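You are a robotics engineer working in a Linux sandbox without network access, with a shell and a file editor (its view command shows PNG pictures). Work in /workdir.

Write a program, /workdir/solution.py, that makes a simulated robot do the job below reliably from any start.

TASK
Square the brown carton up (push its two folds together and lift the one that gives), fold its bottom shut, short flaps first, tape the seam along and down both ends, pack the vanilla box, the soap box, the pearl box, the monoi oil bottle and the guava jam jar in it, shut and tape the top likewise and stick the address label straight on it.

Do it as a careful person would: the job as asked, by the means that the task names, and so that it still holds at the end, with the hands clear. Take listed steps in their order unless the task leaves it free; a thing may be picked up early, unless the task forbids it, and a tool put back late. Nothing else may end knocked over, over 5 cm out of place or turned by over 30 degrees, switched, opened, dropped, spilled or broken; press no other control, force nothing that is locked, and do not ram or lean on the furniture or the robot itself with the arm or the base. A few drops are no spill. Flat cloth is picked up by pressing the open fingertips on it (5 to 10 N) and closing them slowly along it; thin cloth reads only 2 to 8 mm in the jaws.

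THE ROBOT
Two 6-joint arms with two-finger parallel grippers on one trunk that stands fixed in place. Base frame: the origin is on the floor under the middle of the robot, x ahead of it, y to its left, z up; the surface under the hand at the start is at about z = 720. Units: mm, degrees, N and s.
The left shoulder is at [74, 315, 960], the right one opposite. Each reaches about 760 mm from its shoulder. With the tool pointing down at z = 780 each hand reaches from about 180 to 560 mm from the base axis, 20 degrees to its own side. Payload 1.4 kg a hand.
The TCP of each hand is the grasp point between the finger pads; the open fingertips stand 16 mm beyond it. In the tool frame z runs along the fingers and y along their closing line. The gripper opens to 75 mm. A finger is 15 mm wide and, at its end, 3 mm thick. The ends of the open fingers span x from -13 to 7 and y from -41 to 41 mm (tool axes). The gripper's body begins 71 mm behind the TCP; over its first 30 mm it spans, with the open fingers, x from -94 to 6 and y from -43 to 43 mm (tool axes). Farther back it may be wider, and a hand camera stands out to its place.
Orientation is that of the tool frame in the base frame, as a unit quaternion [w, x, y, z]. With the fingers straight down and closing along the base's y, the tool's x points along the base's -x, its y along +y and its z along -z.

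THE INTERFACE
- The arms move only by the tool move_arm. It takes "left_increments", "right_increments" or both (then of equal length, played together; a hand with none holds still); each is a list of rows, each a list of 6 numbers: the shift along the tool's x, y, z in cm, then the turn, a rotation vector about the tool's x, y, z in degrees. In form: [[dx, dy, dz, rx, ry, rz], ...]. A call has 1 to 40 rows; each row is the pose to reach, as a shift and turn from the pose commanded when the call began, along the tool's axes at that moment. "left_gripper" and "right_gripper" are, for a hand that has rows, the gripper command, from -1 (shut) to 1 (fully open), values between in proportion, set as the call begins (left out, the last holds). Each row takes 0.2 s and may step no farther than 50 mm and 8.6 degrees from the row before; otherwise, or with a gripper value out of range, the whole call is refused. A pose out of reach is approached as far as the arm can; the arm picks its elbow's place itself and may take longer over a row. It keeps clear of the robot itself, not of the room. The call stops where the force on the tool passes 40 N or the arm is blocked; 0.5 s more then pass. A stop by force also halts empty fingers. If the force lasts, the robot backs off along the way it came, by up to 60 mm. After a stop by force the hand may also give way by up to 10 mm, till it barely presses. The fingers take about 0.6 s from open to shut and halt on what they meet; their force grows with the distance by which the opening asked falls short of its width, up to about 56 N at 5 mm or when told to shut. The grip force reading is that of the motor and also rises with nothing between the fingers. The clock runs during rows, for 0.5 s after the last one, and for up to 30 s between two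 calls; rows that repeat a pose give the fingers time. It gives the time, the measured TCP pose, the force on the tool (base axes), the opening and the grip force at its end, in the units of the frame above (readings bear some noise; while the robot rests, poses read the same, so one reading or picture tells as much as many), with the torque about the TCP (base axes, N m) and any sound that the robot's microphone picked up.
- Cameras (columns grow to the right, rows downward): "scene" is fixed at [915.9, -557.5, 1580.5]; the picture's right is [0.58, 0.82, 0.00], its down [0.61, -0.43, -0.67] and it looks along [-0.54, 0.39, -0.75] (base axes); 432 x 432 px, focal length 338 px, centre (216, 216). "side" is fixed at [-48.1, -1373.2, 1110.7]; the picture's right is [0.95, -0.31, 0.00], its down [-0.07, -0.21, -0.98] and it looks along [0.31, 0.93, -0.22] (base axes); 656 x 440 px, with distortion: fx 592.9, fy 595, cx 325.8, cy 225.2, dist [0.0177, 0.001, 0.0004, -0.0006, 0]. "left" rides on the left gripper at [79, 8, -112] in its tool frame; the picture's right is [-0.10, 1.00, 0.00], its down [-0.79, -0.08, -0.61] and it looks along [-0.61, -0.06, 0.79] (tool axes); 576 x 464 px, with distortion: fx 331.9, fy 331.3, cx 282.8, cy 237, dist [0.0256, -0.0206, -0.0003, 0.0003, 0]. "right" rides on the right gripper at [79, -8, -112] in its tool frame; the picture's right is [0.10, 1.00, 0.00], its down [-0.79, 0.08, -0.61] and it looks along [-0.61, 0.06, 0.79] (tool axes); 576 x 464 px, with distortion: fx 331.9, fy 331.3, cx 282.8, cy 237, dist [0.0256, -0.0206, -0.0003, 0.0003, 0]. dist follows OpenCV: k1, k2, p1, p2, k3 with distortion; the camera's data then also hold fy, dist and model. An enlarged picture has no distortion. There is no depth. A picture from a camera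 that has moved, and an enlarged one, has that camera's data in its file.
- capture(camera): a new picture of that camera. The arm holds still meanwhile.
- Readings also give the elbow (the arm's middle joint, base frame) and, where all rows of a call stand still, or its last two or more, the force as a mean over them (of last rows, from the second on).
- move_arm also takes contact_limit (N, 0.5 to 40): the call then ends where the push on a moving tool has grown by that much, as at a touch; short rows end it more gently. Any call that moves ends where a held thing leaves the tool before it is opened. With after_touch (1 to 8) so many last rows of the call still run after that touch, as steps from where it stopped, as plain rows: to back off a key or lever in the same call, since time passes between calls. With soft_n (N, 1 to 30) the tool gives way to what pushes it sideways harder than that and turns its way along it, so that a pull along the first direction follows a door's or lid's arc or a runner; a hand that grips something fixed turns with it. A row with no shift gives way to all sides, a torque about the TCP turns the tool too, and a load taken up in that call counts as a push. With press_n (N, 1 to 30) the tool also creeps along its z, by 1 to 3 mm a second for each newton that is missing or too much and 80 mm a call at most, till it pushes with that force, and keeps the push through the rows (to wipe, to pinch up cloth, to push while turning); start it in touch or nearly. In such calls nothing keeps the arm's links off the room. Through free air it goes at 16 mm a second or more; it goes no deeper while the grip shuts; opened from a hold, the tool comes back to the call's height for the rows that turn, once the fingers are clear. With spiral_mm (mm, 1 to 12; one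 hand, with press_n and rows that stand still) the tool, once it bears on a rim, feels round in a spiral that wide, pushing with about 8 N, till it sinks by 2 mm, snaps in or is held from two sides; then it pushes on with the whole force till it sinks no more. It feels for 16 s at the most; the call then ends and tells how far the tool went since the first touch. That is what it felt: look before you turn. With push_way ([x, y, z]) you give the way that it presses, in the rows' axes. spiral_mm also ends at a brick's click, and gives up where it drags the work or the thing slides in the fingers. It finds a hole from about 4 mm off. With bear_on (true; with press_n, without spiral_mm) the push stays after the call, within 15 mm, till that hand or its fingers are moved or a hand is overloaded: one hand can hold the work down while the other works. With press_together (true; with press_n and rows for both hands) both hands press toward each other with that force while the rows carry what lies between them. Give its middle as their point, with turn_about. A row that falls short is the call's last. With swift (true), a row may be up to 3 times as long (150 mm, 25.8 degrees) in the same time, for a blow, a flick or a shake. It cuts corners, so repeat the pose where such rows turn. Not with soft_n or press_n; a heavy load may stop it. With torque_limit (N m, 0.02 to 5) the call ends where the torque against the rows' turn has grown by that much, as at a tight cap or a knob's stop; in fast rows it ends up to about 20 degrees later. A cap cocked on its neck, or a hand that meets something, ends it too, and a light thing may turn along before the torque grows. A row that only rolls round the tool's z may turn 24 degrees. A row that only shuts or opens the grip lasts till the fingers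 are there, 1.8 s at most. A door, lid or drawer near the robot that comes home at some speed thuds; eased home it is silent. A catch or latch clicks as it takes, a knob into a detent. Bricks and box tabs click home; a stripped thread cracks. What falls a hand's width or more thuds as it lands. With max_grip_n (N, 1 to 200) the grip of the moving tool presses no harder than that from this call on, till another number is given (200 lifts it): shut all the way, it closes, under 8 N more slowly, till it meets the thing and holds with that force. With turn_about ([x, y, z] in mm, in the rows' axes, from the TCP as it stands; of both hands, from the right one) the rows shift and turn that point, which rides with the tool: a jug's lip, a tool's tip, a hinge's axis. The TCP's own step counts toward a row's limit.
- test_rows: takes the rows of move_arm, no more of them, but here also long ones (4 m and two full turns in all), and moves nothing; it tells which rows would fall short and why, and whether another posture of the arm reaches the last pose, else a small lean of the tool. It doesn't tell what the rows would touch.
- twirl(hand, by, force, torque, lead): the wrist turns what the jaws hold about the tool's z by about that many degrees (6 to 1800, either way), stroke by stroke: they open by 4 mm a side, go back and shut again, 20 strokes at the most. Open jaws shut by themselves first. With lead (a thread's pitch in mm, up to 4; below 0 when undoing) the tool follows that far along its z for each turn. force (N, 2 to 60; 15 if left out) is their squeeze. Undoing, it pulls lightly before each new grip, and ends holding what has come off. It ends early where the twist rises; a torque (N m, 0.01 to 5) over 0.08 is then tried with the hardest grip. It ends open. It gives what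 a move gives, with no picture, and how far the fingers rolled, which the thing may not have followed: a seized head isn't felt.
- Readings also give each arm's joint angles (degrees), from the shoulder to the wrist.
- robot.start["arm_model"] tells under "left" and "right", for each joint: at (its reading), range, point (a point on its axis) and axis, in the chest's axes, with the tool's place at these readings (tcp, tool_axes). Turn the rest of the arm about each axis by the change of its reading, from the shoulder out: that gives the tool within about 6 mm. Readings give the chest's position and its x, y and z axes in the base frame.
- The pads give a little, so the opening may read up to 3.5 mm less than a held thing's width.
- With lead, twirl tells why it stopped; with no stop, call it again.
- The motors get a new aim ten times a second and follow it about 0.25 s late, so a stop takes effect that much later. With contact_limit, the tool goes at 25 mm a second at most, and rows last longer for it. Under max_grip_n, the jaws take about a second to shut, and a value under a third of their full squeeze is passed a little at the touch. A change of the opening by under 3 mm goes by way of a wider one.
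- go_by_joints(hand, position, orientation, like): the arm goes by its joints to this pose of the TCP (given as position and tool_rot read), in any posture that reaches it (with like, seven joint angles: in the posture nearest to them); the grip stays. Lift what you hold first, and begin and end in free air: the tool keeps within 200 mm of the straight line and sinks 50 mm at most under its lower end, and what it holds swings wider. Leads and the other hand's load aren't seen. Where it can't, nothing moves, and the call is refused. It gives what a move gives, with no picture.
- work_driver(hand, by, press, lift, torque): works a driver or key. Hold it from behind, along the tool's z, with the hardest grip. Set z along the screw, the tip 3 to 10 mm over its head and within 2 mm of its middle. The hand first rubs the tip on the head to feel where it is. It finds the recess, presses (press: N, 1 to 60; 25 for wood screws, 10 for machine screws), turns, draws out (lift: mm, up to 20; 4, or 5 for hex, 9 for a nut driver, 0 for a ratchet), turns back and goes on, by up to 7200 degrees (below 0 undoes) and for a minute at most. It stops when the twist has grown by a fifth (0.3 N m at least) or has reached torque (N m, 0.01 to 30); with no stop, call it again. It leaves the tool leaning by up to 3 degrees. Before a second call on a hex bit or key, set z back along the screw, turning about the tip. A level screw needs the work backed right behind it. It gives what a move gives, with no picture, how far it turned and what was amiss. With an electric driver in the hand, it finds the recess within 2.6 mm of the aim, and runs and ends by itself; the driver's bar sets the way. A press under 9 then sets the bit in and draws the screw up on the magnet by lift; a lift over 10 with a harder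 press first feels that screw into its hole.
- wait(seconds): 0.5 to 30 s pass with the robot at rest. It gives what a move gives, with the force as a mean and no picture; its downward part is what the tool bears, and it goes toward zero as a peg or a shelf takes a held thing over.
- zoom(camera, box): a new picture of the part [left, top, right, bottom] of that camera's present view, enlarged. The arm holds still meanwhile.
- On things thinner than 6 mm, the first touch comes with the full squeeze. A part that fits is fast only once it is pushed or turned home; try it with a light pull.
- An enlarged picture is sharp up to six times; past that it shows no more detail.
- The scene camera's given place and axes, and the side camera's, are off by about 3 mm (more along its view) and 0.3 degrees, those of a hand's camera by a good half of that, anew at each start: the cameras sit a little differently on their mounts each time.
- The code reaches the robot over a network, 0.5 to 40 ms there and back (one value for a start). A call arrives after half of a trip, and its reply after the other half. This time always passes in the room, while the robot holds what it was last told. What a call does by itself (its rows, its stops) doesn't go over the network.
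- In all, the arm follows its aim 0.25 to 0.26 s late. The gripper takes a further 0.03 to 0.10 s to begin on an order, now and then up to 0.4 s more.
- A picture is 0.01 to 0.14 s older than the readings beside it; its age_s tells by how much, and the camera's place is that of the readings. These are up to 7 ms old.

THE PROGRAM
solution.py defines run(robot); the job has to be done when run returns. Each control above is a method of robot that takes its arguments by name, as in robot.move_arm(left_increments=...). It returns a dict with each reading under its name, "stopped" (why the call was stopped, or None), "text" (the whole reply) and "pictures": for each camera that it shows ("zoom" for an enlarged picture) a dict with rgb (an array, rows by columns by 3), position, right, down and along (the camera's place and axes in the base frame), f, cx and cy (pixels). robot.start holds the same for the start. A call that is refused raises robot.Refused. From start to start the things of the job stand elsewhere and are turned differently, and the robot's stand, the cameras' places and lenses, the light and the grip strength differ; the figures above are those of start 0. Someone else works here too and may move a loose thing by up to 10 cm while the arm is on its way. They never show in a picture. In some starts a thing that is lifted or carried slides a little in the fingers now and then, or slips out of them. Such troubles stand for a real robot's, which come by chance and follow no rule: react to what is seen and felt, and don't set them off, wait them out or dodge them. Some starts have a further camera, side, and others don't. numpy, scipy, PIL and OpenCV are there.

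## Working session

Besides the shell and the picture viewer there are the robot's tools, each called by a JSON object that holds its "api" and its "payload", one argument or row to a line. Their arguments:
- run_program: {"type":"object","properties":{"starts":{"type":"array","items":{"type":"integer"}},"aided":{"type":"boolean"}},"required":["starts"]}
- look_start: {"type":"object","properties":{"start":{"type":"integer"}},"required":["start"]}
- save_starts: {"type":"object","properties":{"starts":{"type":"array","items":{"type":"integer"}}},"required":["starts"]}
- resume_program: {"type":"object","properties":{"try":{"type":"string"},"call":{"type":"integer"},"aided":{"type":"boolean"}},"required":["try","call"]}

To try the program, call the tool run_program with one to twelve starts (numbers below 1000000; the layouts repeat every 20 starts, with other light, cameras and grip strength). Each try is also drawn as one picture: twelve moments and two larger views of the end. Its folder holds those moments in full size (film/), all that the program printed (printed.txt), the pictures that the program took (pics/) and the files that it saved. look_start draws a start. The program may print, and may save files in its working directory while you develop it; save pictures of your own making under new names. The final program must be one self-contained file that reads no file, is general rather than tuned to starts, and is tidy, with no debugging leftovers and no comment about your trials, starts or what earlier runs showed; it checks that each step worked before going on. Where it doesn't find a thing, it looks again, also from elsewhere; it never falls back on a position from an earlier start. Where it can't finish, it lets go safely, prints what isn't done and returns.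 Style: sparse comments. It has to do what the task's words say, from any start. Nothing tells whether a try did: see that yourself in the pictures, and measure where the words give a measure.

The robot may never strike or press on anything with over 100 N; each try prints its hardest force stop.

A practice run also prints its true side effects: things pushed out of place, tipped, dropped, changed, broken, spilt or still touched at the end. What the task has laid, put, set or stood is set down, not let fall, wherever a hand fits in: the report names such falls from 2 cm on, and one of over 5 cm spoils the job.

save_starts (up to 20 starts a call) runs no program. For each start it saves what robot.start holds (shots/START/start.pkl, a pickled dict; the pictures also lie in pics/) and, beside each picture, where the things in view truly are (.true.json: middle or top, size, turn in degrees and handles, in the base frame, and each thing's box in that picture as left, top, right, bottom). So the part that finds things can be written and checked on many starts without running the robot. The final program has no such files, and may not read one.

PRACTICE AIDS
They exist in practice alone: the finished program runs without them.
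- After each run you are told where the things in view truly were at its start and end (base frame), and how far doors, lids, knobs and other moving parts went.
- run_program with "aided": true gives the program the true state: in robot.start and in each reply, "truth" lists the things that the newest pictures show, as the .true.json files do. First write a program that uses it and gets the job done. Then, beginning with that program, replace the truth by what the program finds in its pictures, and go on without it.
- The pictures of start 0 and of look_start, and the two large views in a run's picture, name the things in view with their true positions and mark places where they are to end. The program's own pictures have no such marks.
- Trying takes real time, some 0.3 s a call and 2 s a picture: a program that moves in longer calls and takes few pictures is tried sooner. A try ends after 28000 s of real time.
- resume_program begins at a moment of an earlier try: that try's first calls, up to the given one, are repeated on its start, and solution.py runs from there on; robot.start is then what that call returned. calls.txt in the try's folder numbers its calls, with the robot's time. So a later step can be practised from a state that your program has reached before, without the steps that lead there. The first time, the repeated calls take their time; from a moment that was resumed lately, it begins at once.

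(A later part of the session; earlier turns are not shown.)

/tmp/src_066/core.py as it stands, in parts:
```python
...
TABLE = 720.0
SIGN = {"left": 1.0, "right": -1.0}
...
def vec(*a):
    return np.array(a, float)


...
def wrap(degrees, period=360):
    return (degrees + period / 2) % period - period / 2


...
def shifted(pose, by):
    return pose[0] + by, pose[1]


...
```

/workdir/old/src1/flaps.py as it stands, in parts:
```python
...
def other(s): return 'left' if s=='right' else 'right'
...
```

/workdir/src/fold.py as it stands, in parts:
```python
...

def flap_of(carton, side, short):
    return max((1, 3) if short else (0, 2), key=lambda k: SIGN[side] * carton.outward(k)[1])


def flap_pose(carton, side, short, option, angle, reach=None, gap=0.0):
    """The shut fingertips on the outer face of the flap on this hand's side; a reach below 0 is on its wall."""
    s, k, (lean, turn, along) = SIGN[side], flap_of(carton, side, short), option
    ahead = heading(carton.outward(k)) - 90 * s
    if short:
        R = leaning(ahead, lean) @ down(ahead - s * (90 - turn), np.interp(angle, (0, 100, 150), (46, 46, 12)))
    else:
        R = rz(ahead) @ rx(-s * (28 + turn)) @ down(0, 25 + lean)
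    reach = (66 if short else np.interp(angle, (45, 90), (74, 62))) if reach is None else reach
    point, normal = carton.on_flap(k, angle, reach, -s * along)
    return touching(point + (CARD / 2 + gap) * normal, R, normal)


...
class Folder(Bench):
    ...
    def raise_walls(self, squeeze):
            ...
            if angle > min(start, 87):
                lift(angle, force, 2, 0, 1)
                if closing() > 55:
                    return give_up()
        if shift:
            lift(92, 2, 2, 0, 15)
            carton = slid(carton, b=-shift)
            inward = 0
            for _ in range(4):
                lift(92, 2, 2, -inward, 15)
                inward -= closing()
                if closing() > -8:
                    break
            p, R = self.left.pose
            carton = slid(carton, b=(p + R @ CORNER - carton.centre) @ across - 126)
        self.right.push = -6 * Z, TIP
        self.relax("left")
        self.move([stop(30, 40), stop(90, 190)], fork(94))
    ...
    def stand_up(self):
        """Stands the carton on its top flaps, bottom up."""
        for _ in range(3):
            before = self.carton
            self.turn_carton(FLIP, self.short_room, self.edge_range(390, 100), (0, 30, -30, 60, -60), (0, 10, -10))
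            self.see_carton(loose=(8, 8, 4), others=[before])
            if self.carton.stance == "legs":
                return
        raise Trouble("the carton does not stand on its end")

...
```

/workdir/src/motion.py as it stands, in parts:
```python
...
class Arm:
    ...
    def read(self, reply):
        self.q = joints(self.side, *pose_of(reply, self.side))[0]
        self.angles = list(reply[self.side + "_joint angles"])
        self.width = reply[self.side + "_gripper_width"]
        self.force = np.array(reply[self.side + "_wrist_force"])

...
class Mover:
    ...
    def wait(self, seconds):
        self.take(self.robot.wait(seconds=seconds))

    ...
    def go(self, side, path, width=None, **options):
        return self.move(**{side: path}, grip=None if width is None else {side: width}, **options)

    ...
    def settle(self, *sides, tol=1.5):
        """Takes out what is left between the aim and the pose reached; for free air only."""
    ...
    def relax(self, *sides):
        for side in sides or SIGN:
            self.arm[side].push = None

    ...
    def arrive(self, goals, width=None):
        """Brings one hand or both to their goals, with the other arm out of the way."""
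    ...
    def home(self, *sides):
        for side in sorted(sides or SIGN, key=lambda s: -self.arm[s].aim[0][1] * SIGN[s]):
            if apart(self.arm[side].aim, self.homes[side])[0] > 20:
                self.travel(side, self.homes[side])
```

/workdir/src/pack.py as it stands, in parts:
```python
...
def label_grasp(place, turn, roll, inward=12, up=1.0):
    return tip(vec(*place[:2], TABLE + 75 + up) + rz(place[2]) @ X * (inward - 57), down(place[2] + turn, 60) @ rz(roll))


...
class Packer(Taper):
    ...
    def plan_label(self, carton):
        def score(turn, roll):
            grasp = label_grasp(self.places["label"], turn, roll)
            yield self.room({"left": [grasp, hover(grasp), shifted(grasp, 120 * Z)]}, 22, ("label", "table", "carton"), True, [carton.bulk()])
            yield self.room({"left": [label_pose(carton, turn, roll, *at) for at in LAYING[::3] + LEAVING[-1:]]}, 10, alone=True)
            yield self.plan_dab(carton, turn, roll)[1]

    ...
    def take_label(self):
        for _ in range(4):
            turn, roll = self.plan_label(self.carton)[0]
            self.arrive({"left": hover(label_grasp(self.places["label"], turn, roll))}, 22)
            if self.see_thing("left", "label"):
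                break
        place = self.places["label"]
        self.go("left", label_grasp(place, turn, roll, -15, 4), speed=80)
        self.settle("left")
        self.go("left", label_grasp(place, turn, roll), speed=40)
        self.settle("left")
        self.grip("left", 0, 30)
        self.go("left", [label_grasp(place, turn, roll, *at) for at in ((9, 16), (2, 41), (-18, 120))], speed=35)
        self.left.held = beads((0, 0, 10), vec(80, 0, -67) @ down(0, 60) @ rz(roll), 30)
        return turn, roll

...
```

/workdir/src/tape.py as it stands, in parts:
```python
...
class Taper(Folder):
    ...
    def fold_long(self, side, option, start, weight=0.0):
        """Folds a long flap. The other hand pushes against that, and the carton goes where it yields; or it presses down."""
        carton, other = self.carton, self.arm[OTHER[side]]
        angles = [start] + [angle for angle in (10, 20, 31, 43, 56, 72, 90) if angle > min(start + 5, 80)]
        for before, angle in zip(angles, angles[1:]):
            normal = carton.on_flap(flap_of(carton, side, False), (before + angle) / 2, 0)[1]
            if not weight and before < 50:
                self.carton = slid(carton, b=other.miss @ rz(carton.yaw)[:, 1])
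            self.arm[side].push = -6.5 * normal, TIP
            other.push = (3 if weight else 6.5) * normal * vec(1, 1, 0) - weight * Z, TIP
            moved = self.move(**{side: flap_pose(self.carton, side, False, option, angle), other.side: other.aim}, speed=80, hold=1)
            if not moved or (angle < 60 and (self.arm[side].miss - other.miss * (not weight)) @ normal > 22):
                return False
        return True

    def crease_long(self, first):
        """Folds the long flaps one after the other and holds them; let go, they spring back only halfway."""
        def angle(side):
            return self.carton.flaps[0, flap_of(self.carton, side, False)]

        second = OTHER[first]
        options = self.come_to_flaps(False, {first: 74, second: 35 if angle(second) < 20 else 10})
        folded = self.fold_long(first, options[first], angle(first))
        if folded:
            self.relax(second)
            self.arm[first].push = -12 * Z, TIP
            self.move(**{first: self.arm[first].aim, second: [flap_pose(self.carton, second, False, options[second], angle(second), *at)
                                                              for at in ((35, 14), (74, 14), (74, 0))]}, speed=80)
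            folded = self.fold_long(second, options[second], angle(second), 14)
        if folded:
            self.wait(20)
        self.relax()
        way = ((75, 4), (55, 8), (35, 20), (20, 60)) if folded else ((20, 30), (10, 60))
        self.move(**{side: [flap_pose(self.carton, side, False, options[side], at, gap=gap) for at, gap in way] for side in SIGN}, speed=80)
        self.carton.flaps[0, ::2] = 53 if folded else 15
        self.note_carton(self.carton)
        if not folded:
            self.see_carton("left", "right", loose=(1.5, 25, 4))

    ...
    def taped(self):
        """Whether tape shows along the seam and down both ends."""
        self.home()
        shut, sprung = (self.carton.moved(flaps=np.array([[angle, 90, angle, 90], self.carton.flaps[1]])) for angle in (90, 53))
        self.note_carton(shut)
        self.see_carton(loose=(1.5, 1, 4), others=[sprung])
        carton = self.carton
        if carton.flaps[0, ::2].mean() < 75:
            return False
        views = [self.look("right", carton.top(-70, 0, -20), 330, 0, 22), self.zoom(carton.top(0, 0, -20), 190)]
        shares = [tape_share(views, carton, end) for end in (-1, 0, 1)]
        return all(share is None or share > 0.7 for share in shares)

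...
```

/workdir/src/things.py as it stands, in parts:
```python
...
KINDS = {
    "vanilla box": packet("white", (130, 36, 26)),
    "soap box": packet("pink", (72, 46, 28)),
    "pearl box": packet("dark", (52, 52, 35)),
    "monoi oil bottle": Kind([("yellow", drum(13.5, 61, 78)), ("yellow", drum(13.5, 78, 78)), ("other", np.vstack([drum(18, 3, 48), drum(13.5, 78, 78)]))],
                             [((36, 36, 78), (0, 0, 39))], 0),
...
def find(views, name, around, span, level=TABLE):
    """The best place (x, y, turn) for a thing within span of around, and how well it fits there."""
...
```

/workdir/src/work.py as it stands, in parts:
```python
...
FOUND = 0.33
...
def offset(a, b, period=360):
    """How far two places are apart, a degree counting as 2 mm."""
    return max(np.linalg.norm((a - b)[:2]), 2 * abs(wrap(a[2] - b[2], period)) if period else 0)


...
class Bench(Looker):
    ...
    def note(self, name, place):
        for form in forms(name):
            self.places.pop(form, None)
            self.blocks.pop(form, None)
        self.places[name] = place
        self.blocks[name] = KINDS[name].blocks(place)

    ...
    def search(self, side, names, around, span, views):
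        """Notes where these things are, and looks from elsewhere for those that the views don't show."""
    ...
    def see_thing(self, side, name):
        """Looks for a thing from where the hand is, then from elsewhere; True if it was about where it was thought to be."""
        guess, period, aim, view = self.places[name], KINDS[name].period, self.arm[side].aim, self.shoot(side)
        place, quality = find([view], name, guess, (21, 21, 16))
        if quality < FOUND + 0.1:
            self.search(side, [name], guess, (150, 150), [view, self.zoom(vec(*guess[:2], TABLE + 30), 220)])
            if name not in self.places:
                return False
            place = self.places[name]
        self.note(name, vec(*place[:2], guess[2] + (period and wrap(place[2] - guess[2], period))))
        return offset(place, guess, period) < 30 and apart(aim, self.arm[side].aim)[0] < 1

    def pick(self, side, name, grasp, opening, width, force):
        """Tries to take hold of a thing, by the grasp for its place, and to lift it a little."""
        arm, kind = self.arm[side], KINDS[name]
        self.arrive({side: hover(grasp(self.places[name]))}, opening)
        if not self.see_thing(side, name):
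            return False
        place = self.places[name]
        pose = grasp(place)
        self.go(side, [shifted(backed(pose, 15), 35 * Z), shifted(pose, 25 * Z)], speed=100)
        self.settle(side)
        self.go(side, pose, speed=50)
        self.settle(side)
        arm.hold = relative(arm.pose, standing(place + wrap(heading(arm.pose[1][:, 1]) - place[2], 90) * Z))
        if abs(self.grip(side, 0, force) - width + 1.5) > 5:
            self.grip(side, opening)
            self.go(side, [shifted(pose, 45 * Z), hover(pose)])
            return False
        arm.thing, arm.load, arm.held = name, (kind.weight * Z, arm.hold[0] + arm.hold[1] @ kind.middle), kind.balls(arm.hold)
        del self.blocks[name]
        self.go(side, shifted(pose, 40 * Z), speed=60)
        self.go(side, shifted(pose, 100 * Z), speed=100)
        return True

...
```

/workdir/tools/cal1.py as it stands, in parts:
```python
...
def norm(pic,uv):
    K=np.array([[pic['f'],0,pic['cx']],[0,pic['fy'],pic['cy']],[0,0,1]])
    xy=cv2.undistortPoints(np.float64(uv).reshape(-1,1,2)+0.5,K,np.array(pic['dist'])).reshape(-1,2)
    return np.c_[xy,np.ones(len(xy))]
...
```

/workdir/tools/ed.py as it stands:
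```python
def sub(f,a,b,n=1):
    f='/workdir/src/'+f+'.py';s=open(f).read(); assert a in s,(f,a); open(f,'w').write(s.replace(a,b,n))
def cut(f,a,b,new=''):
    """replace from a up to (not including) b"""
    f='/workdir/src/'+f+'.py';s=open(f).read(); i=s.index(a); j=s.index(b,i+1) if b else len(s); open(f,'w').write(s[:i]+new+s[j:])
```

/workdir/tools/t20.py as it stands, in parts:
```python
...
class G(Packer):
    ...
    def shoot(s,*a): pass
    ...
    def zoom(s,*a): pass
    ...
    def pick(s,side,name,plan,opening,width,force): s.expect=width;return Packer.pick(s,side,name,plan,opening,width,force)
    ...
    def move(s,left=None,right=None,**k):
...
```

View /workdir/view/a.png

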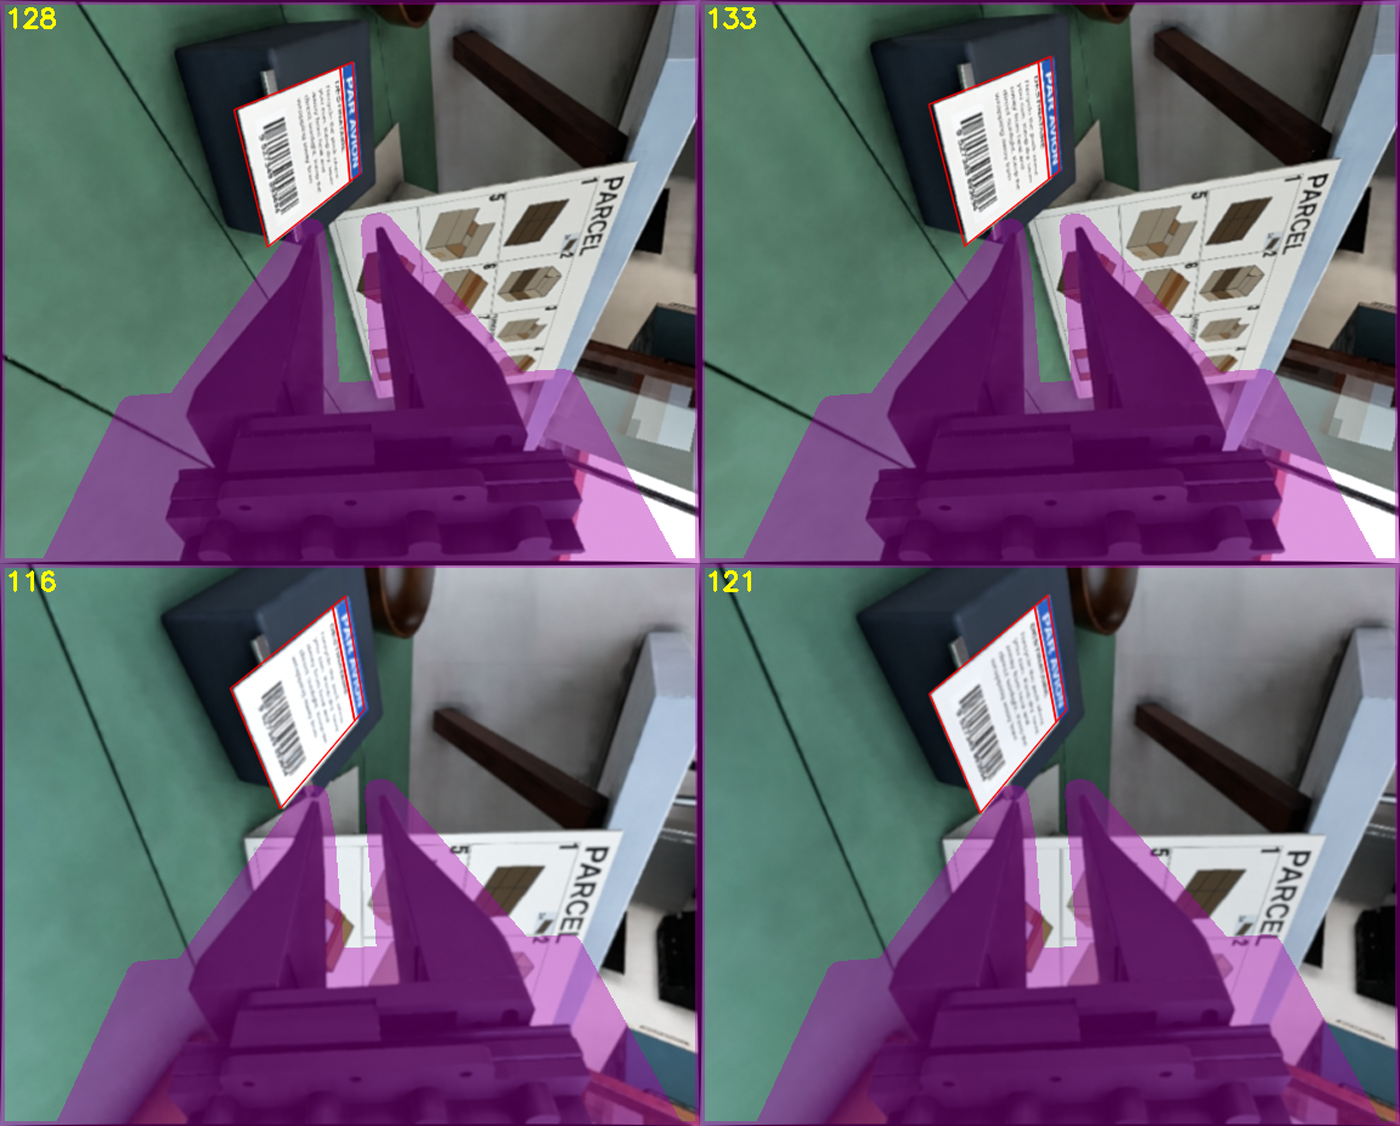

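```bash
cd /workdir; cat > /tmp/e.py <<'E'
exec(open('tools/ed.py').read())
cut('work','''        guess, period, aim, view =''','''    def pick(self''','''        arm, guess, period = self.arm[side], self.places[name], KINDS[name].period
        aim, width, view = arm.aim, arm.width, self.shoot(side)
        place, quality = find([view], name, guess, (21, 21, 16))
        if quality < FOUND + 0.1:
            self.search(side, [name], guess, (150, 150), [view, self.zoom(vec(*guess[:2], TABLE + 30), 220)])
            if name not in self.places or offset(self.places[name], guess, period) > 20:
                return False
            if offset(self.places[name], place, period) > 10:
                place = self.places[name]
            self.arrive({side: aim}, width)
        self.note(name, vec(*place[:2], guess[2] + (period and wrap(place[2] - guess[2], period))))
        return offset(place, guess, period) < 30

''')
sub('work','''        self.go(side, pose, speed=50)
        self.settle(side)
''','''        self.go(side, pose, speed=50)
        if np.linalg.norm(arm.miss) < 16:
            self.settle(side)
''')
sub('fold','np.interp(angle, (45, 90), (74, 62))','np.interp(angle, (45, 90), (LONG_REACH, 62))')
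sub('fold','def flap_of(carton','LONG_REACH = 68\n\n\ndef flap_of(carton')
sub('tape','{first: 74,','{first: LONG_REACH,')
sub('tape','((35, 14), (74, 14), (74, 0))','((35, 14), (LONG_REACH, 14), (LONG_REACH, 0))')
sub('tape','''            if not moved or (angle < 60 and (self.arm[side].miss - other.miss * (not weight)) @ normal > 22):''',
'''            lag = (self.arm[side].miss - other.miss * (not weight)) @ normal
            if not moved or (angle < 60 and not -33 < lag < 22):''')
sub('tape','''            self.wait(20)
        self.relax()
''','''            self.wait(20)
        self.relax()
        if not folded:
            self.move(**{side: shifted(arm.aim, 35 * Z) for side, arm in self.arm.items()}, speed=80)
''')
sub('tape','''        self.move(**{side: [flap_pose(self.carton, side, False, options[side], at, gap=gap) for at, gap in way] for side in SIGN}, speed=80)''',
'''        self.move(**{side: [flap_pose(self.carton, side, False, options[side], *at) for at in way] for side in SIGN}, speed=80)''')
sub('tape','''((75, 4), (55, 8), (35, 20), (20, 60)) if folded else ((20, 30), (10, 60))''','''((75, 66, 4), (55, 70, 8), (35, 74, 20), (20, 74, 60)) if folded else ((20, 105, 30), (10, 95, 60))''')
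sub('tape','''        self.home()
        shut, sprung =''','''        self.home()
        if not self.carton.shutting:
            return False
        shut, sprung =''')
sub('pack','''shifted(grasp, 120 * Z)]}, 22,''','''shifted(grasp, 120 * Z)]}, 34,''')
sub('pack','''turn, roll))}, 22)''','''turn, roll))}, 34)''')
sub('pack','''        self.go("left", label_grasp(place, turn, roll), speed=40)
        self.settle("left")
''','''        self.go("left", label_grasp(place, turn, roll), speed=40)
        if np.linalg.norm(self.left.force) < 12:
            self.settle("left")
''')
sub('pack','''        for _ in range(3):
            self.lay_label''','''        for _ in range(4):
            self.lay_label''')
E
python3 /tmp/e.py; grep -n "74" src/fold.py src/tape.py; sed -n '/^LONG_REACH/,+2p' src/fold.py; grep -n -B4 "^LONG_REACH" src/fold.py;  (OMP_NUM_THREADS=1 python3 tools/t20.py '[15]' > /tmp/a.txt 2>&1 & OMP_NUM_THREADS=1 python3 tools/t20.py '[4]' > /tmp/b.txt 2>&1; wait); cat /tmp/a.txt /tmp/b.txt; ./b.sh
```

```text
src/tape.py:150:        way = ((75, 66, 4), (55, 70, 8), (35, 74, 20), (20, 74, 60)) if folded else ((20, 105, 30), (10, 95, 60))
LONG_REACH = 68


61-OVER = Turn("upright", 0, 88, (126, 197, 70), 0, 6.5, [(ROLLING, ROLLING)])
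62-SLIDE = Turn("upright", 0, 88, (62, 62, 62), 0, 7.5, [(PUSHING, PUSHING)])
63-
64-
65:LONG_REACH = 68
# 15 edge 217 347,112,8 ?tape444,-244,7 0.40
   fold_short 397,0,100 cpu2 REACH travel r -2
   to_taping 410,-80,5 cpu2 drag410,-80,5:41
   pack_all 397,100,-30 cpu6 drag392,50,-110:36 drag397,100,-30:69
   to_short 392,0,-90 cpu0 drag392,0,-90:107
   to_taping 390,-80,10 cpu19 bring(390,-80,10):3 drag391,-40,-40:83 drag390,-80,10:80
   seal 391,-80,10 cpu6 slant(22):3 roller((5,0)):-15 BODY shut_long l -1 BODY roll l -1 BODY roll l -1 BODY roll l -1 BODY roll l -1 roller((5,0)):-13
   t766 calls 379 cpu 54
# 4 edge 325 505,-15,0 ?tape528,-416,10 0.38
   square 505,-126,0 cpu1 REACH raise_walls r 0
   to_taping 435,-110,5 cpu1 drag435,-110,5:45
   pack_all 465,60,-30 cpu7 pack(46,0):-81 BODY put r -5 restage vani370,-330,-6 drag450,10,-105:38 drag465,60,-30:68 pack(34,-6):3 pick(-88):3 slot(0,0):4 pack(9,0):-17 restage mono370,330,6
   to_short 420,0,-90 cpu0 drag420,0,-90:98
   to_taping 435,-80,10 cpu34 drag458,-40,-40:42 drag435,-80,10:44
   t782 calls 399 cpu 62
```

{"api": "run_program", "payload": {
  "starts": [80,81,82,83,84,85,86,88,89,92,94,95],
  "aided": true
}}

```text
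start 80: the program ran to its end; ended at 591 s after 322 calls; force stops 2, the hardest at 40 N; side effects: none; picture: runs/078_start80/film.png
truly, at the start (base frame, mm): brown carton middle [405.0, 35.0, 722.0], turned -90.0 degrees; vanilla box middle [488.0, -574.0, 733.0], turned 179.0 degrees; brown carton inside top [355.0, 35.0, 808.0], turned -90.0 degrees; soap box middle [349.0, 301.0, 734.0], turned -39.0 degrees; pearl box middle [313.0, 402.0, 737.0], turned 36.0 degrees; monoi oil bottle middle [242.0, 315.0, 759.0], turned 64.0 degrees; guava jam jar middle [444.0, 419.0, 753.0], turned -56.0 degrees; address label middle [565.0, 295.0, 795.0], turned -90.0 degrees; brown carton back bottom flap middle [306.0, -135.0, 732.0], turned to 0.0 degrees (shut 90.0, open 0.0); brown carton front bottom flap middle [306.0, 35.0, 722.0], turned to 0.0 degrees (shut 90.0, open 0.0); brown carton right bottom flap middle [310.0, -170.0, 725.0], turned to -0.0 degrees (shut 90.0, open 0.0); brown carton left bottom flap middle [310.0, 70.0, 729.0], turned to 0.0 degrees (shut 90.0, open 0.0); brown carton back wall middle [405.0, -135.0, 732.0], turned to 178.0 degrees (shut 90.0, open 0.0); brown carton right wall middle [405.0, -170.0, 725.0], turned to 2.0 degrees (shut 90.0, open 0.0); brown carton left wall middle [405.0, 70.0, 729.0], turned to 2.0 degrees (shut 90.0, open 0.0); brown carton back top flap middle [504.0, -135.0, 732.0], turned to 0.0 degrees (shut 90.0, open 0.0)
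truly, at the end (base frame, mm): brown carton middle [418.0, -21.0, 861.0], turned -171.0 degrees; vanilla box middle [459.0, -631.0, 733.0], turned 161.0 degrees; brown carton inside top [432.0, -107.0, 911.0], turned -171.0 degrees; soap box middle [349.0, 301.0, 734.0], turned -39.0 degrees; pearl box middle [313.0, 402.0, 737.0], turned 36.0 degrees; monoi oil bottle middle [242.0, 315.0, 759.0], turned 64.0 degrees; guava jam jar middle [444.0, 419.0, 753.0], turned -56.0 degrees; address label middle [565.0, 295.0, 795.0], turned -90.0 degrees; brown carton back wall middle [439.0, -194.0, 861.0], turned to 92.2 degrees (shut 90.0, open 0.0); brown carton right bottom flap middle [351.0, -121.0, 913.0], turned to 90.8 degrees (shut 90.0, open 0.0); brown carton right wall middle [308.0, -127.0, 861.0], turned to 87.8 degrees (shut 90.0, open 0.0); brown carton back bottom flap middle [432.0, -151.0, 917.0], turned to 90.1 degrees (shut 90.0, open 0.0); blue tape gun middle [521.0, -515.0, 749.0], turned -51.0 degrees; brown carton back top flap middle [439.0, -193.0, 763.0], turned to 0.4 degrees (shut 90.0, open 0.0); brown carton right top flap middle [308.0, -126.0, 767.0], turned to 0.0 degrees (shut 90.0, open 0.0)
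truly, parts that move: brown carton back bottom flap turns from 90 (shut) to 0 (open) degrees: 0 at the start, -2.2 to 90.3 on the way, 90.1 at the end; brown carton front bottom flap turns from 90 (shut) to 0 (open) degrees: 0 at the start, -2.9 to 90.3 on the way, 90.3 at the end; brown carton right bottom flap turns from 90 (shut) to 0 (open) degrees: -0 at the start, -0 to 149.5 on the way, 90.8 at the end; brown carton left bottom flap turns from 90 (shut) to 0 (open) degrees: 0 at the start, 0 to 148 on the way, 90.2 at the end; brown carton back wall turns from 90 (shut) to 0 (open) degrees: 178 at the start, 45 to 178 on the way, 92.2 at the end; brown carton right wall turns from 90 (shut) to 0 (open) degrees: 2 at the start, 2 to 135 on the way, 87.8 at the end; brown carton left wall turns from 90 (shut) to 0 (open) degrees: 2 at the start, 2 to 135 on the way, 87.8 at the end; brown carton back top flap turns from 90 (shut) to 0 (open) degrees: 0 at the start, 0 to 1.1 on the way, 0.4 at the end
                         ~~~~~~~~~~~~~~^^
  File "solution.py", line 2074, in fetch_gun
    raise Trouble("the tape gun does not stay in the hand")
sol.Trouble: the tape gun does not stay in the hand

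start 81: the program ran to its end; ended at 1051 s after 571 calls; force stops 0; side effects: none; picture: runs/078_start81/film.png
truly, at the start (base frame, mm): brown carton middle [355.0, -15.0, 722.0], turned -90.0 degrees; vanilla box middle [448.0, -581.0, 733.0], turned 2.0 degrees; brown carton inside top [305.0, -15.0, 808.0], turned -90.0 degrees; soap box middle [385.0, 188.0, 734.0], turned 98.0 degrees; pearl box middle [334.0, 296.0, 737.0], turned 106.0 degrees; monoi oil bottle middle [276.0, 212.0, 759.0], turned -108.0 degrees; guava jam jar middle [409.0, 378.0, 753.0], turned -61.0 degrees; address label middle [515.0, 245.0, 795.0], turned -90.0 degrees; blue tape gun middle [374.0, -421.0, 749.0], turned 10.0 degrees; label feeder middle [541.0, 245.0, 757.0], turned -90.0 degrees; brown carton left wall middle [355.0, 20.0, 729.0], turned to 2.0 degrees (shut 90.0, open 0.0); brown carton right bottom flap middle [260.0, -220.0, 725.0], turned to -0.0 degrees (shut 90.0, open 0.0); brown carton left bottom flap middle [260.0, 20.0, 729.0], turned to 0.0 degrees (shut 90.0, open 0.0); brown carton right wall middle [355.0, -220.0, 725.0], turned to 2.0 degrees (shut 90.0, open 0.0); brown carton back bottom flap middle [256.0, -185.0, 732.0], turned to 0.0 degrees (shut 90.0, open 0.0); brown carton left top flap middle [450.0, 20.0, 729.0], turned to 0.0 degrees (shut 90.0, open 0.0)
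truly, at the end (base frame, mm): brown carton middle [410.0, -139.0, 777.0], turned -167.0 degrees; vanilla box middle [342.0, -20.0, 740.0], turned -166.0 degrees; brown carton inside top [390.0, -54.0, 728.0], turned -167.0 degrees; soap box middle [459.0, -4.0, 741.0], turned -167.0 degrees; pearl box middle [471.0, -73.0, 745.0], turned -166.0 degrees; monoi oil bottle middle [398.0, -99.0, 762.0], turned -99.0 degrees; guava jam jar middle [404.0, -56.0, 758.0], turned -61.0 degrees; address label middle [372.0, -21.0, 835.0], turned -78.0 degrees; blue tape gun middle [372.0, -421.0, 749.0], turned 10.0 degrees
truly, parts that move: brown carton left wall turns from 90 (shut) to 0 (open) degrees: 2 at the start, 2 to 135 on the way, 87.8 at the end; brown carton right bottom flap turns from 90 (shut) to 0 (open) degrees: -0 at the start, -0 to 151.4 on the way, 89.7 at the end; brown carton left bottom flap turns from 90 (shut) to 0 (open) degrees: 0 at the start, 0 to 148.6 on the way, 89.7 at the end; brown carton right wall turns from 90 (shut) to 0 (open) degrees: 2 at the start, 2 to 135 on the way, 87.8 at the end; brown carton back bottom flap turns from 90 (shut) to 0 (open) degrees: 0 at the start, 0 to 90.3 on the way, 90 at the end; brown carton left top flap turns from 90 (shut) to 0 (open) degrees: 0 at the start, 0 to 140.3 on the way, 90 at the end; brown carton front bottom flap turns from 90 (shut) to 0 (open) degrees: 0 at the start, -2.6 to 90.3 on the way, 90 at the end; brown carton front top flap turns from 90 (shut) to 0 (open) degrees: 0 at the start, -0.7 to 90.3 on the way, 90.1 at the end

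start 82: the program ran to its end; ended at 1138 s after 608 calls; force stops 0; side effects: none; picture: runs/078_start82/film.png
truly, at the start (base frame, mm): brown carton middle [361.0, 122.0, 722.0], turned -76.0 degrees; vanilla box middle [587.0, -456.0, 733.0], turned -177.0 degrees; brown carton inside top [312.0, 110.0, 808.0], turned -76.0 degrees; soap box middle [335.0, 559.0, 734.0], turned 159.0 degrees; pearl box middle [273.0, 362.0, 737.0], turned 83.0 degrees; monoi oil bottle middle [260.0, 434.0, 759.0], turned 38.0 degrees; guava jam jar middle [436.0, 322.0, 753.0], turned -180.0 degrees; address label middle [533.0, 423.0, 795.0], turned -99.0 degrees; brown carton back bottom flap middle [305.0, -67.0, 732.0], turned to 0.0 degrees (shut 90.0, open 0.0); brown carton front bottom flap middle [265.0, 98.0, 722.0], turned to 0.0 degrees (shut 90.0, open 0.0); brown carton left bottom flap middle [260.0, 133.0, 729.0], turned to 0.0 degrees (shut 90.0, open 0.0); brown carton back wall middle [401.0, -43.0, 732.0], turned to 178.0 degrees (shut 90.0, open 0.0); brown carton left wall middle [352.0, 156.0, 729.0], turned to 2.0 degrees (shut 90.0, open 0.0); brown carton back top flap middle [497.0, -19.0, 732.0], turned to 0.0 degrees (shut 90.0, open 0.0); brown carton front top flap middle [456.0, 146.0, 722.0], turned to 0.0 degrees (shut 90.0, open 0.0); brown carton left top flap middle [444.0, 179.0, 729.0], turned to 0.0 degrees (shut 90.0, open 0.0)
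truly, at the end (base frame, mm): brown carton middle [448.0, -162.0, 777.0], turned -171.0 degrees; vanilla box middle [377.0, -36.0, 740.0], turned 9.0 degrees; brown carton inside top [435.0, -76.0, 728.0], turned -171.0 degrees; soap box middle [503.0, -30.0, 741.0], turned -174.0 degrees; pearl box middle [513.0, -97.0, 745.0], turned 8.0 degrees; monoi oil bottle middle [435.0, -121.0, 762.0], turned 12.0 degrees; guava jam jar middle [446.0, -80.0, 756.0], turned 162.0 degrees; address label middle [437.0, -37.0, 836.0], turned -82.0 degrees; blue tape gun middle [414.0, -272.0, 749.0], turned 3.0 degrees; label feeder middle [559.0, 419.0, 757.0], turned -99.0 degrees; red tea towel middle [405.0, -769.0, 744.0]; brown carton right top flap middle [354.0, -87.0, 829.0], turned to 90.3 degrees (shut 90.0, open 0.0); brown carton front top flap middle [442.0, -119.0, 833.0], turned to 90.1 degrees (shut 90.0, open 0.0)
truly, parts that move: brown carton back bottom flap turns from 90 (shut) to 0 (open) degrees: 0 at the start, 0 to 90.3 on the way, 90 at the end; brown carton front bottom flap turns from 90 (shut) to 0 (open) degrees: 0 at the start, -2.7 to 90.3 on the way, 90 at the end; brown carton left bottom flap turns from 90 (shut) to 0 (open) degrees: 0 at the start, 0 to 147.9 on the way, 89.7 at the end; brown carton back wall turns from 90 (shut) to 0 (open) degrees: 178 at the start, 45 to 178 on the way, 92.2 at the end; brown carton left wall turns from 90 (shut) to 0 (open) degrees: 2 at the start, 2 to 135 on the way, 87.8 at the end; brown carton back top flap turns from 90 (shut) to 0 (open) degrees: 0 at the start, -1.3 to 90.3 on the way, 90.3 at the end; brown carton front top flap turns from 90 (shut) to 0 (open) degrees: 0 at the start,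 -1 to 90.3 on the way, 90.1 at the end; brown carton left top flap turns from 90 (shut) to 0 (open) degrees: 0 at the start, 0 to 140.3 on the way, 90 at the end

start 83: the program ran to its end; ended at 1181 s after 668 calls; force stops 0; side effects: none; picture: runs/078_start83/film.png
truly, at the start (base frame, mm): brown carton middle [491.0, 6.0, 722.0], turned -87.0 degrees; vanilla box middle [696.0, -559.0, 733.0], turned -4.0 degrees; brown carton inside top [442.0, 4.0, 808.0], turned -87.0 degrees; soap box middle [597.0, 310.0, 734.0], turned 3.0 degrees; pearl box middle [504.0, 431.0, 737.0], turned -10.0 degrees; monoi oil bottle middle [561.0, 198.0, 759.0], turned -173.0 degrees; guava jam jar middle [427.0, 404.0, 753.0], turned -156.0 degrees; address label middle [700.0, 337.0, 795.0], turned -106.0 degrees; brown carton front bottom flap middle [393.0, 2.0, 722.0], turned to 0.0 degrees (shut 90.0, open 0.0); brown carton left bottom flap middle [395.0, 37.0, 729.0], turned to 0.0 degrees (shut 90.0, open 0.0); brown carton back bottom flap middle [400.0, -168.0, 732.0], turned to 0.0 degrees (shut 90.0, open 0.0); brown carton right bottom flap middle [406.0, -203.0, 725.0], turned to -0.0 degrees (shut 90.0, open 0.0); brown carton left wall middle [490.0, 42.0, 729.0], turned to 2.0 degrees (shut 90.0, open 0.0); brown carton back wall middle [499.0, -163.0, 732.0], turned to 178.0 degrees (shut 90.0, open 0.0); brown carton right wall middle [501.0, -199.0, 725.0], turned to 2.0 degrees (shut 90.0, open 0.0); brown carton left top flap middle [585.0, 46.0, 729.0], turned to 0.0 degrees (shut 90.0, open 0.0)
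truly, at the end (base frame, mm): brown carton middle [471.0, -228.0, 777.0], turned 179.0 degrees; vanilla box middle [417.0, -96.0, 740.0], turned 179.0 degrees; brown carton inside top [472.0, -141.0, 728.0], turned 179.0 degrees; soap box middle [546.0, -101.0, 741.0], turned -1.0 degrees; pearl box middle [542.0, -171.0, 745.0], turned -1.0 degrees; monoi oil bottle middle [465.0, -183.0, 762.0], turned -60.0 degrees; guava jam jar middle [482.0, -144.0, 756.0], turned -173.0 degrees; address label middle [484.0, -105.0, 836.0], turned -92.0 degrees; brown carton right top flap middle [391.0, -139.0, 829.0], turned to 90.0 degrees (shut 90.0, open 0.0); brown carton front top flap middle [472.0, -185.0, 833.0], turned to 90.1 degrees (shut 90.0, open 0.0); brown carton right wall middle [347.0, -139.0, 777.0], turned to 87.8 degrees (shut 90.0, open 0.0)
truly, parts that move: brown carton front bottom flap turns from 90 (shut) to 0 (open) degrees: 0 at the start, -3.4 to 90.3 on the way, 90 at the end; brown carton left bottom flap turns from 90 (shut) to 0 (open) degrees: 0 at the start, 0 to 146 on the way, 89.7 at the end; brown carton back bottom flap turns from 90 (shut) to 0 (open) degrees: 0 at the start, 0 to 90.3 on the way, 90 at the end; brown carton right bottom flap turns from 90 (shut) to 0 (open) degrees: -0 at the start, -0 to 148.7 on the way, 89.7 at the end; brown carton left wall turns from 90 (shut) to 0 (open) degrees: 2 at the start, 2 to 93.5 on the way, 87.8 at the end; brown carton back wall turns from 90 (shut) to 0 (open) degrees: 178 at the start, 45 to 178 on the way, 92.2 at the end; brown carton right wall turns from 90 (shut) to 0 (open) degrees: 2 at the start, 2 to 135 on the way, 87.8 at the end; brown carton left top flap turns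 from 90 (shut) to 0 (open) degrees: 0 at the start, 0 to 140.3 on the way, 90 at the end

start 84: the program ran to its end; ended at 1131 s after 645 calls; force stops 0; side effects: none; picture: runs/078_start84/film.png
truly, at the start (base frame, mm): brown carton middle [505.0, -15.0, 722.0], turned -90.0 degrees; vanilla box middle [598.0, -626.0, 733.0], turned 85.0 degrees; brown carton inside top [455.0, -15.0, 808.0], turned -90.0 degrees; soap box middle [423.0, 372.0, 734.0], turned -88.0 degrees; pearl box middle [570.0, 337.0, 737.0], turned -66.0 degrees; monoi oil bottle middle [371.0, 208.0, 759.0], turned 152.0 degrees; guava jam jar middle [494.0, 256.0, 753.0], turned -117.0 degrees; address label middle [665.0, 245.0, 795.0], turned -90.0 degrees; brown carton back bottom flap middle [406.0, -185.0, 732.0], turned to 0.0 degrees (shut 90.0, open 0.0); brown carton right bottom flap middle [410.0, -220.0, 725.0], turned to -0.0 degrees (shut 90.0, open 0.0); brown carton front bottom flap middle [406.0, -15.0, 722.0], turned to 0.0 degrees (shut 90.0, open 0.0); brown carton left bottom flap middle [410.0, 20.0, 729.0], turned to 0.0 degrees (shut 90.0, open 0.0); brown carton back wall middle [505.0, -185.0, 732.0], turned to 178.0 degrees (shut 90.0, open 0.0); brown carton right wall middle [505.0, -220.0, 725.0], turned to 2.0 degrees (shut 90.0, open 0.0); brown carton left wall middle [505.0, 20.0, 729.0], turned to 2.0 degrees (shut 90.0, open 0.0); brown carton back top flap middle [604.0, -185.0, 732.0], turned to 0.0 degrees (shut 90.0, open 0.0)
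truly, at the end (base frame, mm): brown carton middle [452.0, -219.0, 777.0], turned -177.0 degrees; vanilla box middle [407.0, -87.0, 740.0], turned 3.0 degrees; brown carton inside top [447.0, -133.0, 728.0], turned -177.0 degrees; soap box middle [516.0, -88.0, 741.0], turned 3.0 degrees; pearl box middle [532.0, -158.0, 745.0], turned 3.0 degrees; monoi oil bottle middle [442.0, -174.0, 762.0], turned -166.0 degrees; guava jam jar middle [455.0, -134.0, 756.0], turned -111.0 degrees; address label middle [449.0, -104.0, 835.0], turned -91.0 degrees; brown carton right top flap middle [365.0, -136.0, 829.0], turned to 90.7 degrees (shut 90.0, open 0.0); blue tape gun middle [523.0, -422.0, 749.0], turned 10.0 degrees; brown carton front top flap middle [449.0, -176.0, 833.0], turned to 90.2 degrees (shut 90.0, open 0.0); brown carton right wall middle [322.0, -140.0, 777.0], turned to 87.8 degrees (shut 90.0, open 0.0)
truly, parts that move: brown carton back bottom flap turns from 90 (shut) to 0 (open) degrees: 0 at the start, -1.5 to 90.3 on the way, 90 at the end; brown carton right bottom flap turns from 90 (shut) to 0 (open) degrees: -0 at the start, -0 to 147.6 on the way, 89.7 at the end; brown carton front bottom flap turns from 90 (shut) to 0 (open) degrees: 0 at the start, -3 to 90.3 on the way, 90 at the end; brown carton left bottom flap turns from 90 (shut) to 0 (open) degrees: 0 at the start, 0 to 148.4 on the way, 89.7 at the end; brown carton back wall turns from 90 (shut) to 0 (open) degrees: 178 at the start, 45 to 178 on the way, 92.2 at the end; brown carton right wall turns from 90 (shut) to 0 (open) degrees: 2 at the start, 2 to 135 on the way, 87.8 at the end; brown carton left wall turns from 90 (shut) to 0 (open) degrees: 2 at the start, 2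 to 135 on the way, 87.8 at the end; brown carton back top flap turns from 90 (shut) to 0 (open) degrees: 0 at the start, 0 to 90.3 on the way, 90.3 at the end

start 85: the program ran to its end; ended at 1099 s after 625 calls; force stops 0; side effects: none; picture: runs/078_start85/film.png
truly, at the start (base frame, mm): brown carton middle [425.0, 64.0, 722.0], turned -89.0 degrees; vanilla box middle [309.0, -573.0, 733.0], turned 1.0 degrees; brown carton inside top [375.0, 64.0, 808.0], turned -89.0 degrees; soap box middle [406.0, 448.0, 734.0], turned -144.0 degrees; pearl box middle [390.0, 292.0, 737.0], turned 131.0 degrees; monoi oil bottle middle [308.0, 315.0, 759.0], turned -168.0 degrees; guava jam jar middle [274.0, 398.0, 753.0], turned -116.0 degrees; address label middle [532.0, 364.0, 795.0], turned -91.0 degrees; brown carton back bottom flap middle [328.0, -107.0, 732.0], turned to 0.0 degrees (shut 90.0, open 0.0); brown carton front bottom flap middle [326.0, 63.0, 722.0], turned to 0.0 degrees (shut 90.0, open 0.0); brown carton left bottom flap middle [330.0, 98.0, 729.0], turned to 0.0 degrees (shut 90.0, open 0.0); brown carton right bottom flap middle [332.0, -142.0, 725.0], turned to -0.0 degrees (shut 90.0, open 0.0); brown carton back wall middle [427.0, -106.0, 732.0], turned to 178.0 degrees (shut 90.0, open 0.0); brown carton left wall middle [425.0, 99.0, 729.0], turned to 2.0 degrees (shut 90.0, open 0.0); brown carton right wall middle [427.0, -141.0, 725.0], turned to 2.0 degrees (shut 90.0, open 0.0); label feeder middle [558.0, 364.0, 757.0], turned -91.0 degrees
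truly, at the end (base frame, mm): brown carton middle [431.0, -134.0, 777.0], turned -166.0 degrees; vanilla box middle [351.0, -21.0, 740.0], turned -165.0 degrees; brown carton inside top [411.0, -50.0, 728.0], turned -166.0 degrees; soap box middle [469.0, 5.0, 741.0], turned -168.0 degrees; pearl box middle [488.0, -60.0, 745.0], turned 13.0 degrees; monoi oil bottle middle [416.0, -91.0, 762.0], turned -158.0 degrees; guava jam jar middle [409.0, -48.0, 756.0], turned -128.0 degrees; address label middle [403.0, -6.0, 835.0], turned -78.0 degrees; blue tape gun middle [440.0, -402.0, 749.0], turned 18.0 degrees; label feeder middle [558.0, 364.0, 757.0], turned -91.0 degrees
truly, parts that move: brown carton back bottom flap turns from 90 (shut) to 0 (open) degrees: 0 at the start, -1.8 to 90.3 on the way, 90 at the end; brown carton front bottom flap turns from 90 (shut) to 0 (open) degrees: 0 at the start, -2.6 to 90.3 on the way, 90 at the end; brown carton left bottom flap turns from 90 (shut) to 0 (open) degrees: 0 at the start, 0 to 149.4 on the way, 89.7 at the end; brown carton right bottom flap turns from 90 (shut) to 0 (open) degrees: -0 at the start, -0 to 149.3 on the way, 89.7 at the end; brown carton back wall turns from 90 (shut) to 0 (open) degrees: 178 at the start, 45 to 178 on the way, 92.2 at the end; brown carton left wall turns from 90 (shut) to 0 (open) degrees: 2 at the start, 2 to 93.5 on the way, 87.8 at the end; brown carton right wall turns from 90 (shut) to 0 (open) degrees: 2 at the start, 2 to 135 on the way, 87.8 at the end; brown carton back top flap turns from 90 (shut) to 0 (open) degrees: 0 at the start, -0.2 to 90.3 on the way, 90.3 at the end

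start 86: the program ran to its end; ended at 1087 s after 637 calls; force stops 0; side effects: none; picture: runs/078_start86/film.png
truly, at the start (base frame, mm): brown carton middle [456.0, 64.0, 722.0], turned -88.0 degrees; vanilla box middle [457.0, -503.0, 733.0], turned -61.0 degrees; brown carton inside top [407.0, 62.0, 808.0], turned -88.0 degrees; soap box middle [443.0, 496.0, 734.0], turned 4.0 degrees; pearl box middle [569.0, 336.0, 737.0], turned 176.0 degrees; monoi oil bottle middle [448.0, 268.0, 759.0], turned 7.0 degrees; guava jam jar middle [355.0, 304.0, 753.0], turned -82.0 degrees; address label middle [668.0, 336.0, 795.0], turned -94.0 degrees; brown carton left bottom flap middle [360.0, 96.0, 729.0], turned to 0.0 degrees (shut 90.0, open 0.0); brown carton left wall middle [455.0, 99.0, 729.0], turned to 2.0 degrees (shut 90.0, open 0.0); brown carton front bottom flap middle [358.0, 61.0, 722.0], turned to 0.0 degrees (shut 90.0, open 0.0); blue tape gun middle [509.0, -301.0, 749.0], turned 6.0 degrees; brown carton right bottom flap middle [368.0, -144.0, 725.0], turned to -0.0 degrees (shut 90.0, open 0.0); brown carton left top flap middle [550.0, 102.0, 729.0], turned to 0.0 degrees (shut 90.0, open 0.0); brown carton back bottom flap middle [363.0, -109.0, 732.0], turned to 0.0 degrees (shut 90.0, open 0.0); brown carton right wall middle [463.0, -141.0, 725.0], turned to 2.0 degrees (shut 90.0, open 0.0)
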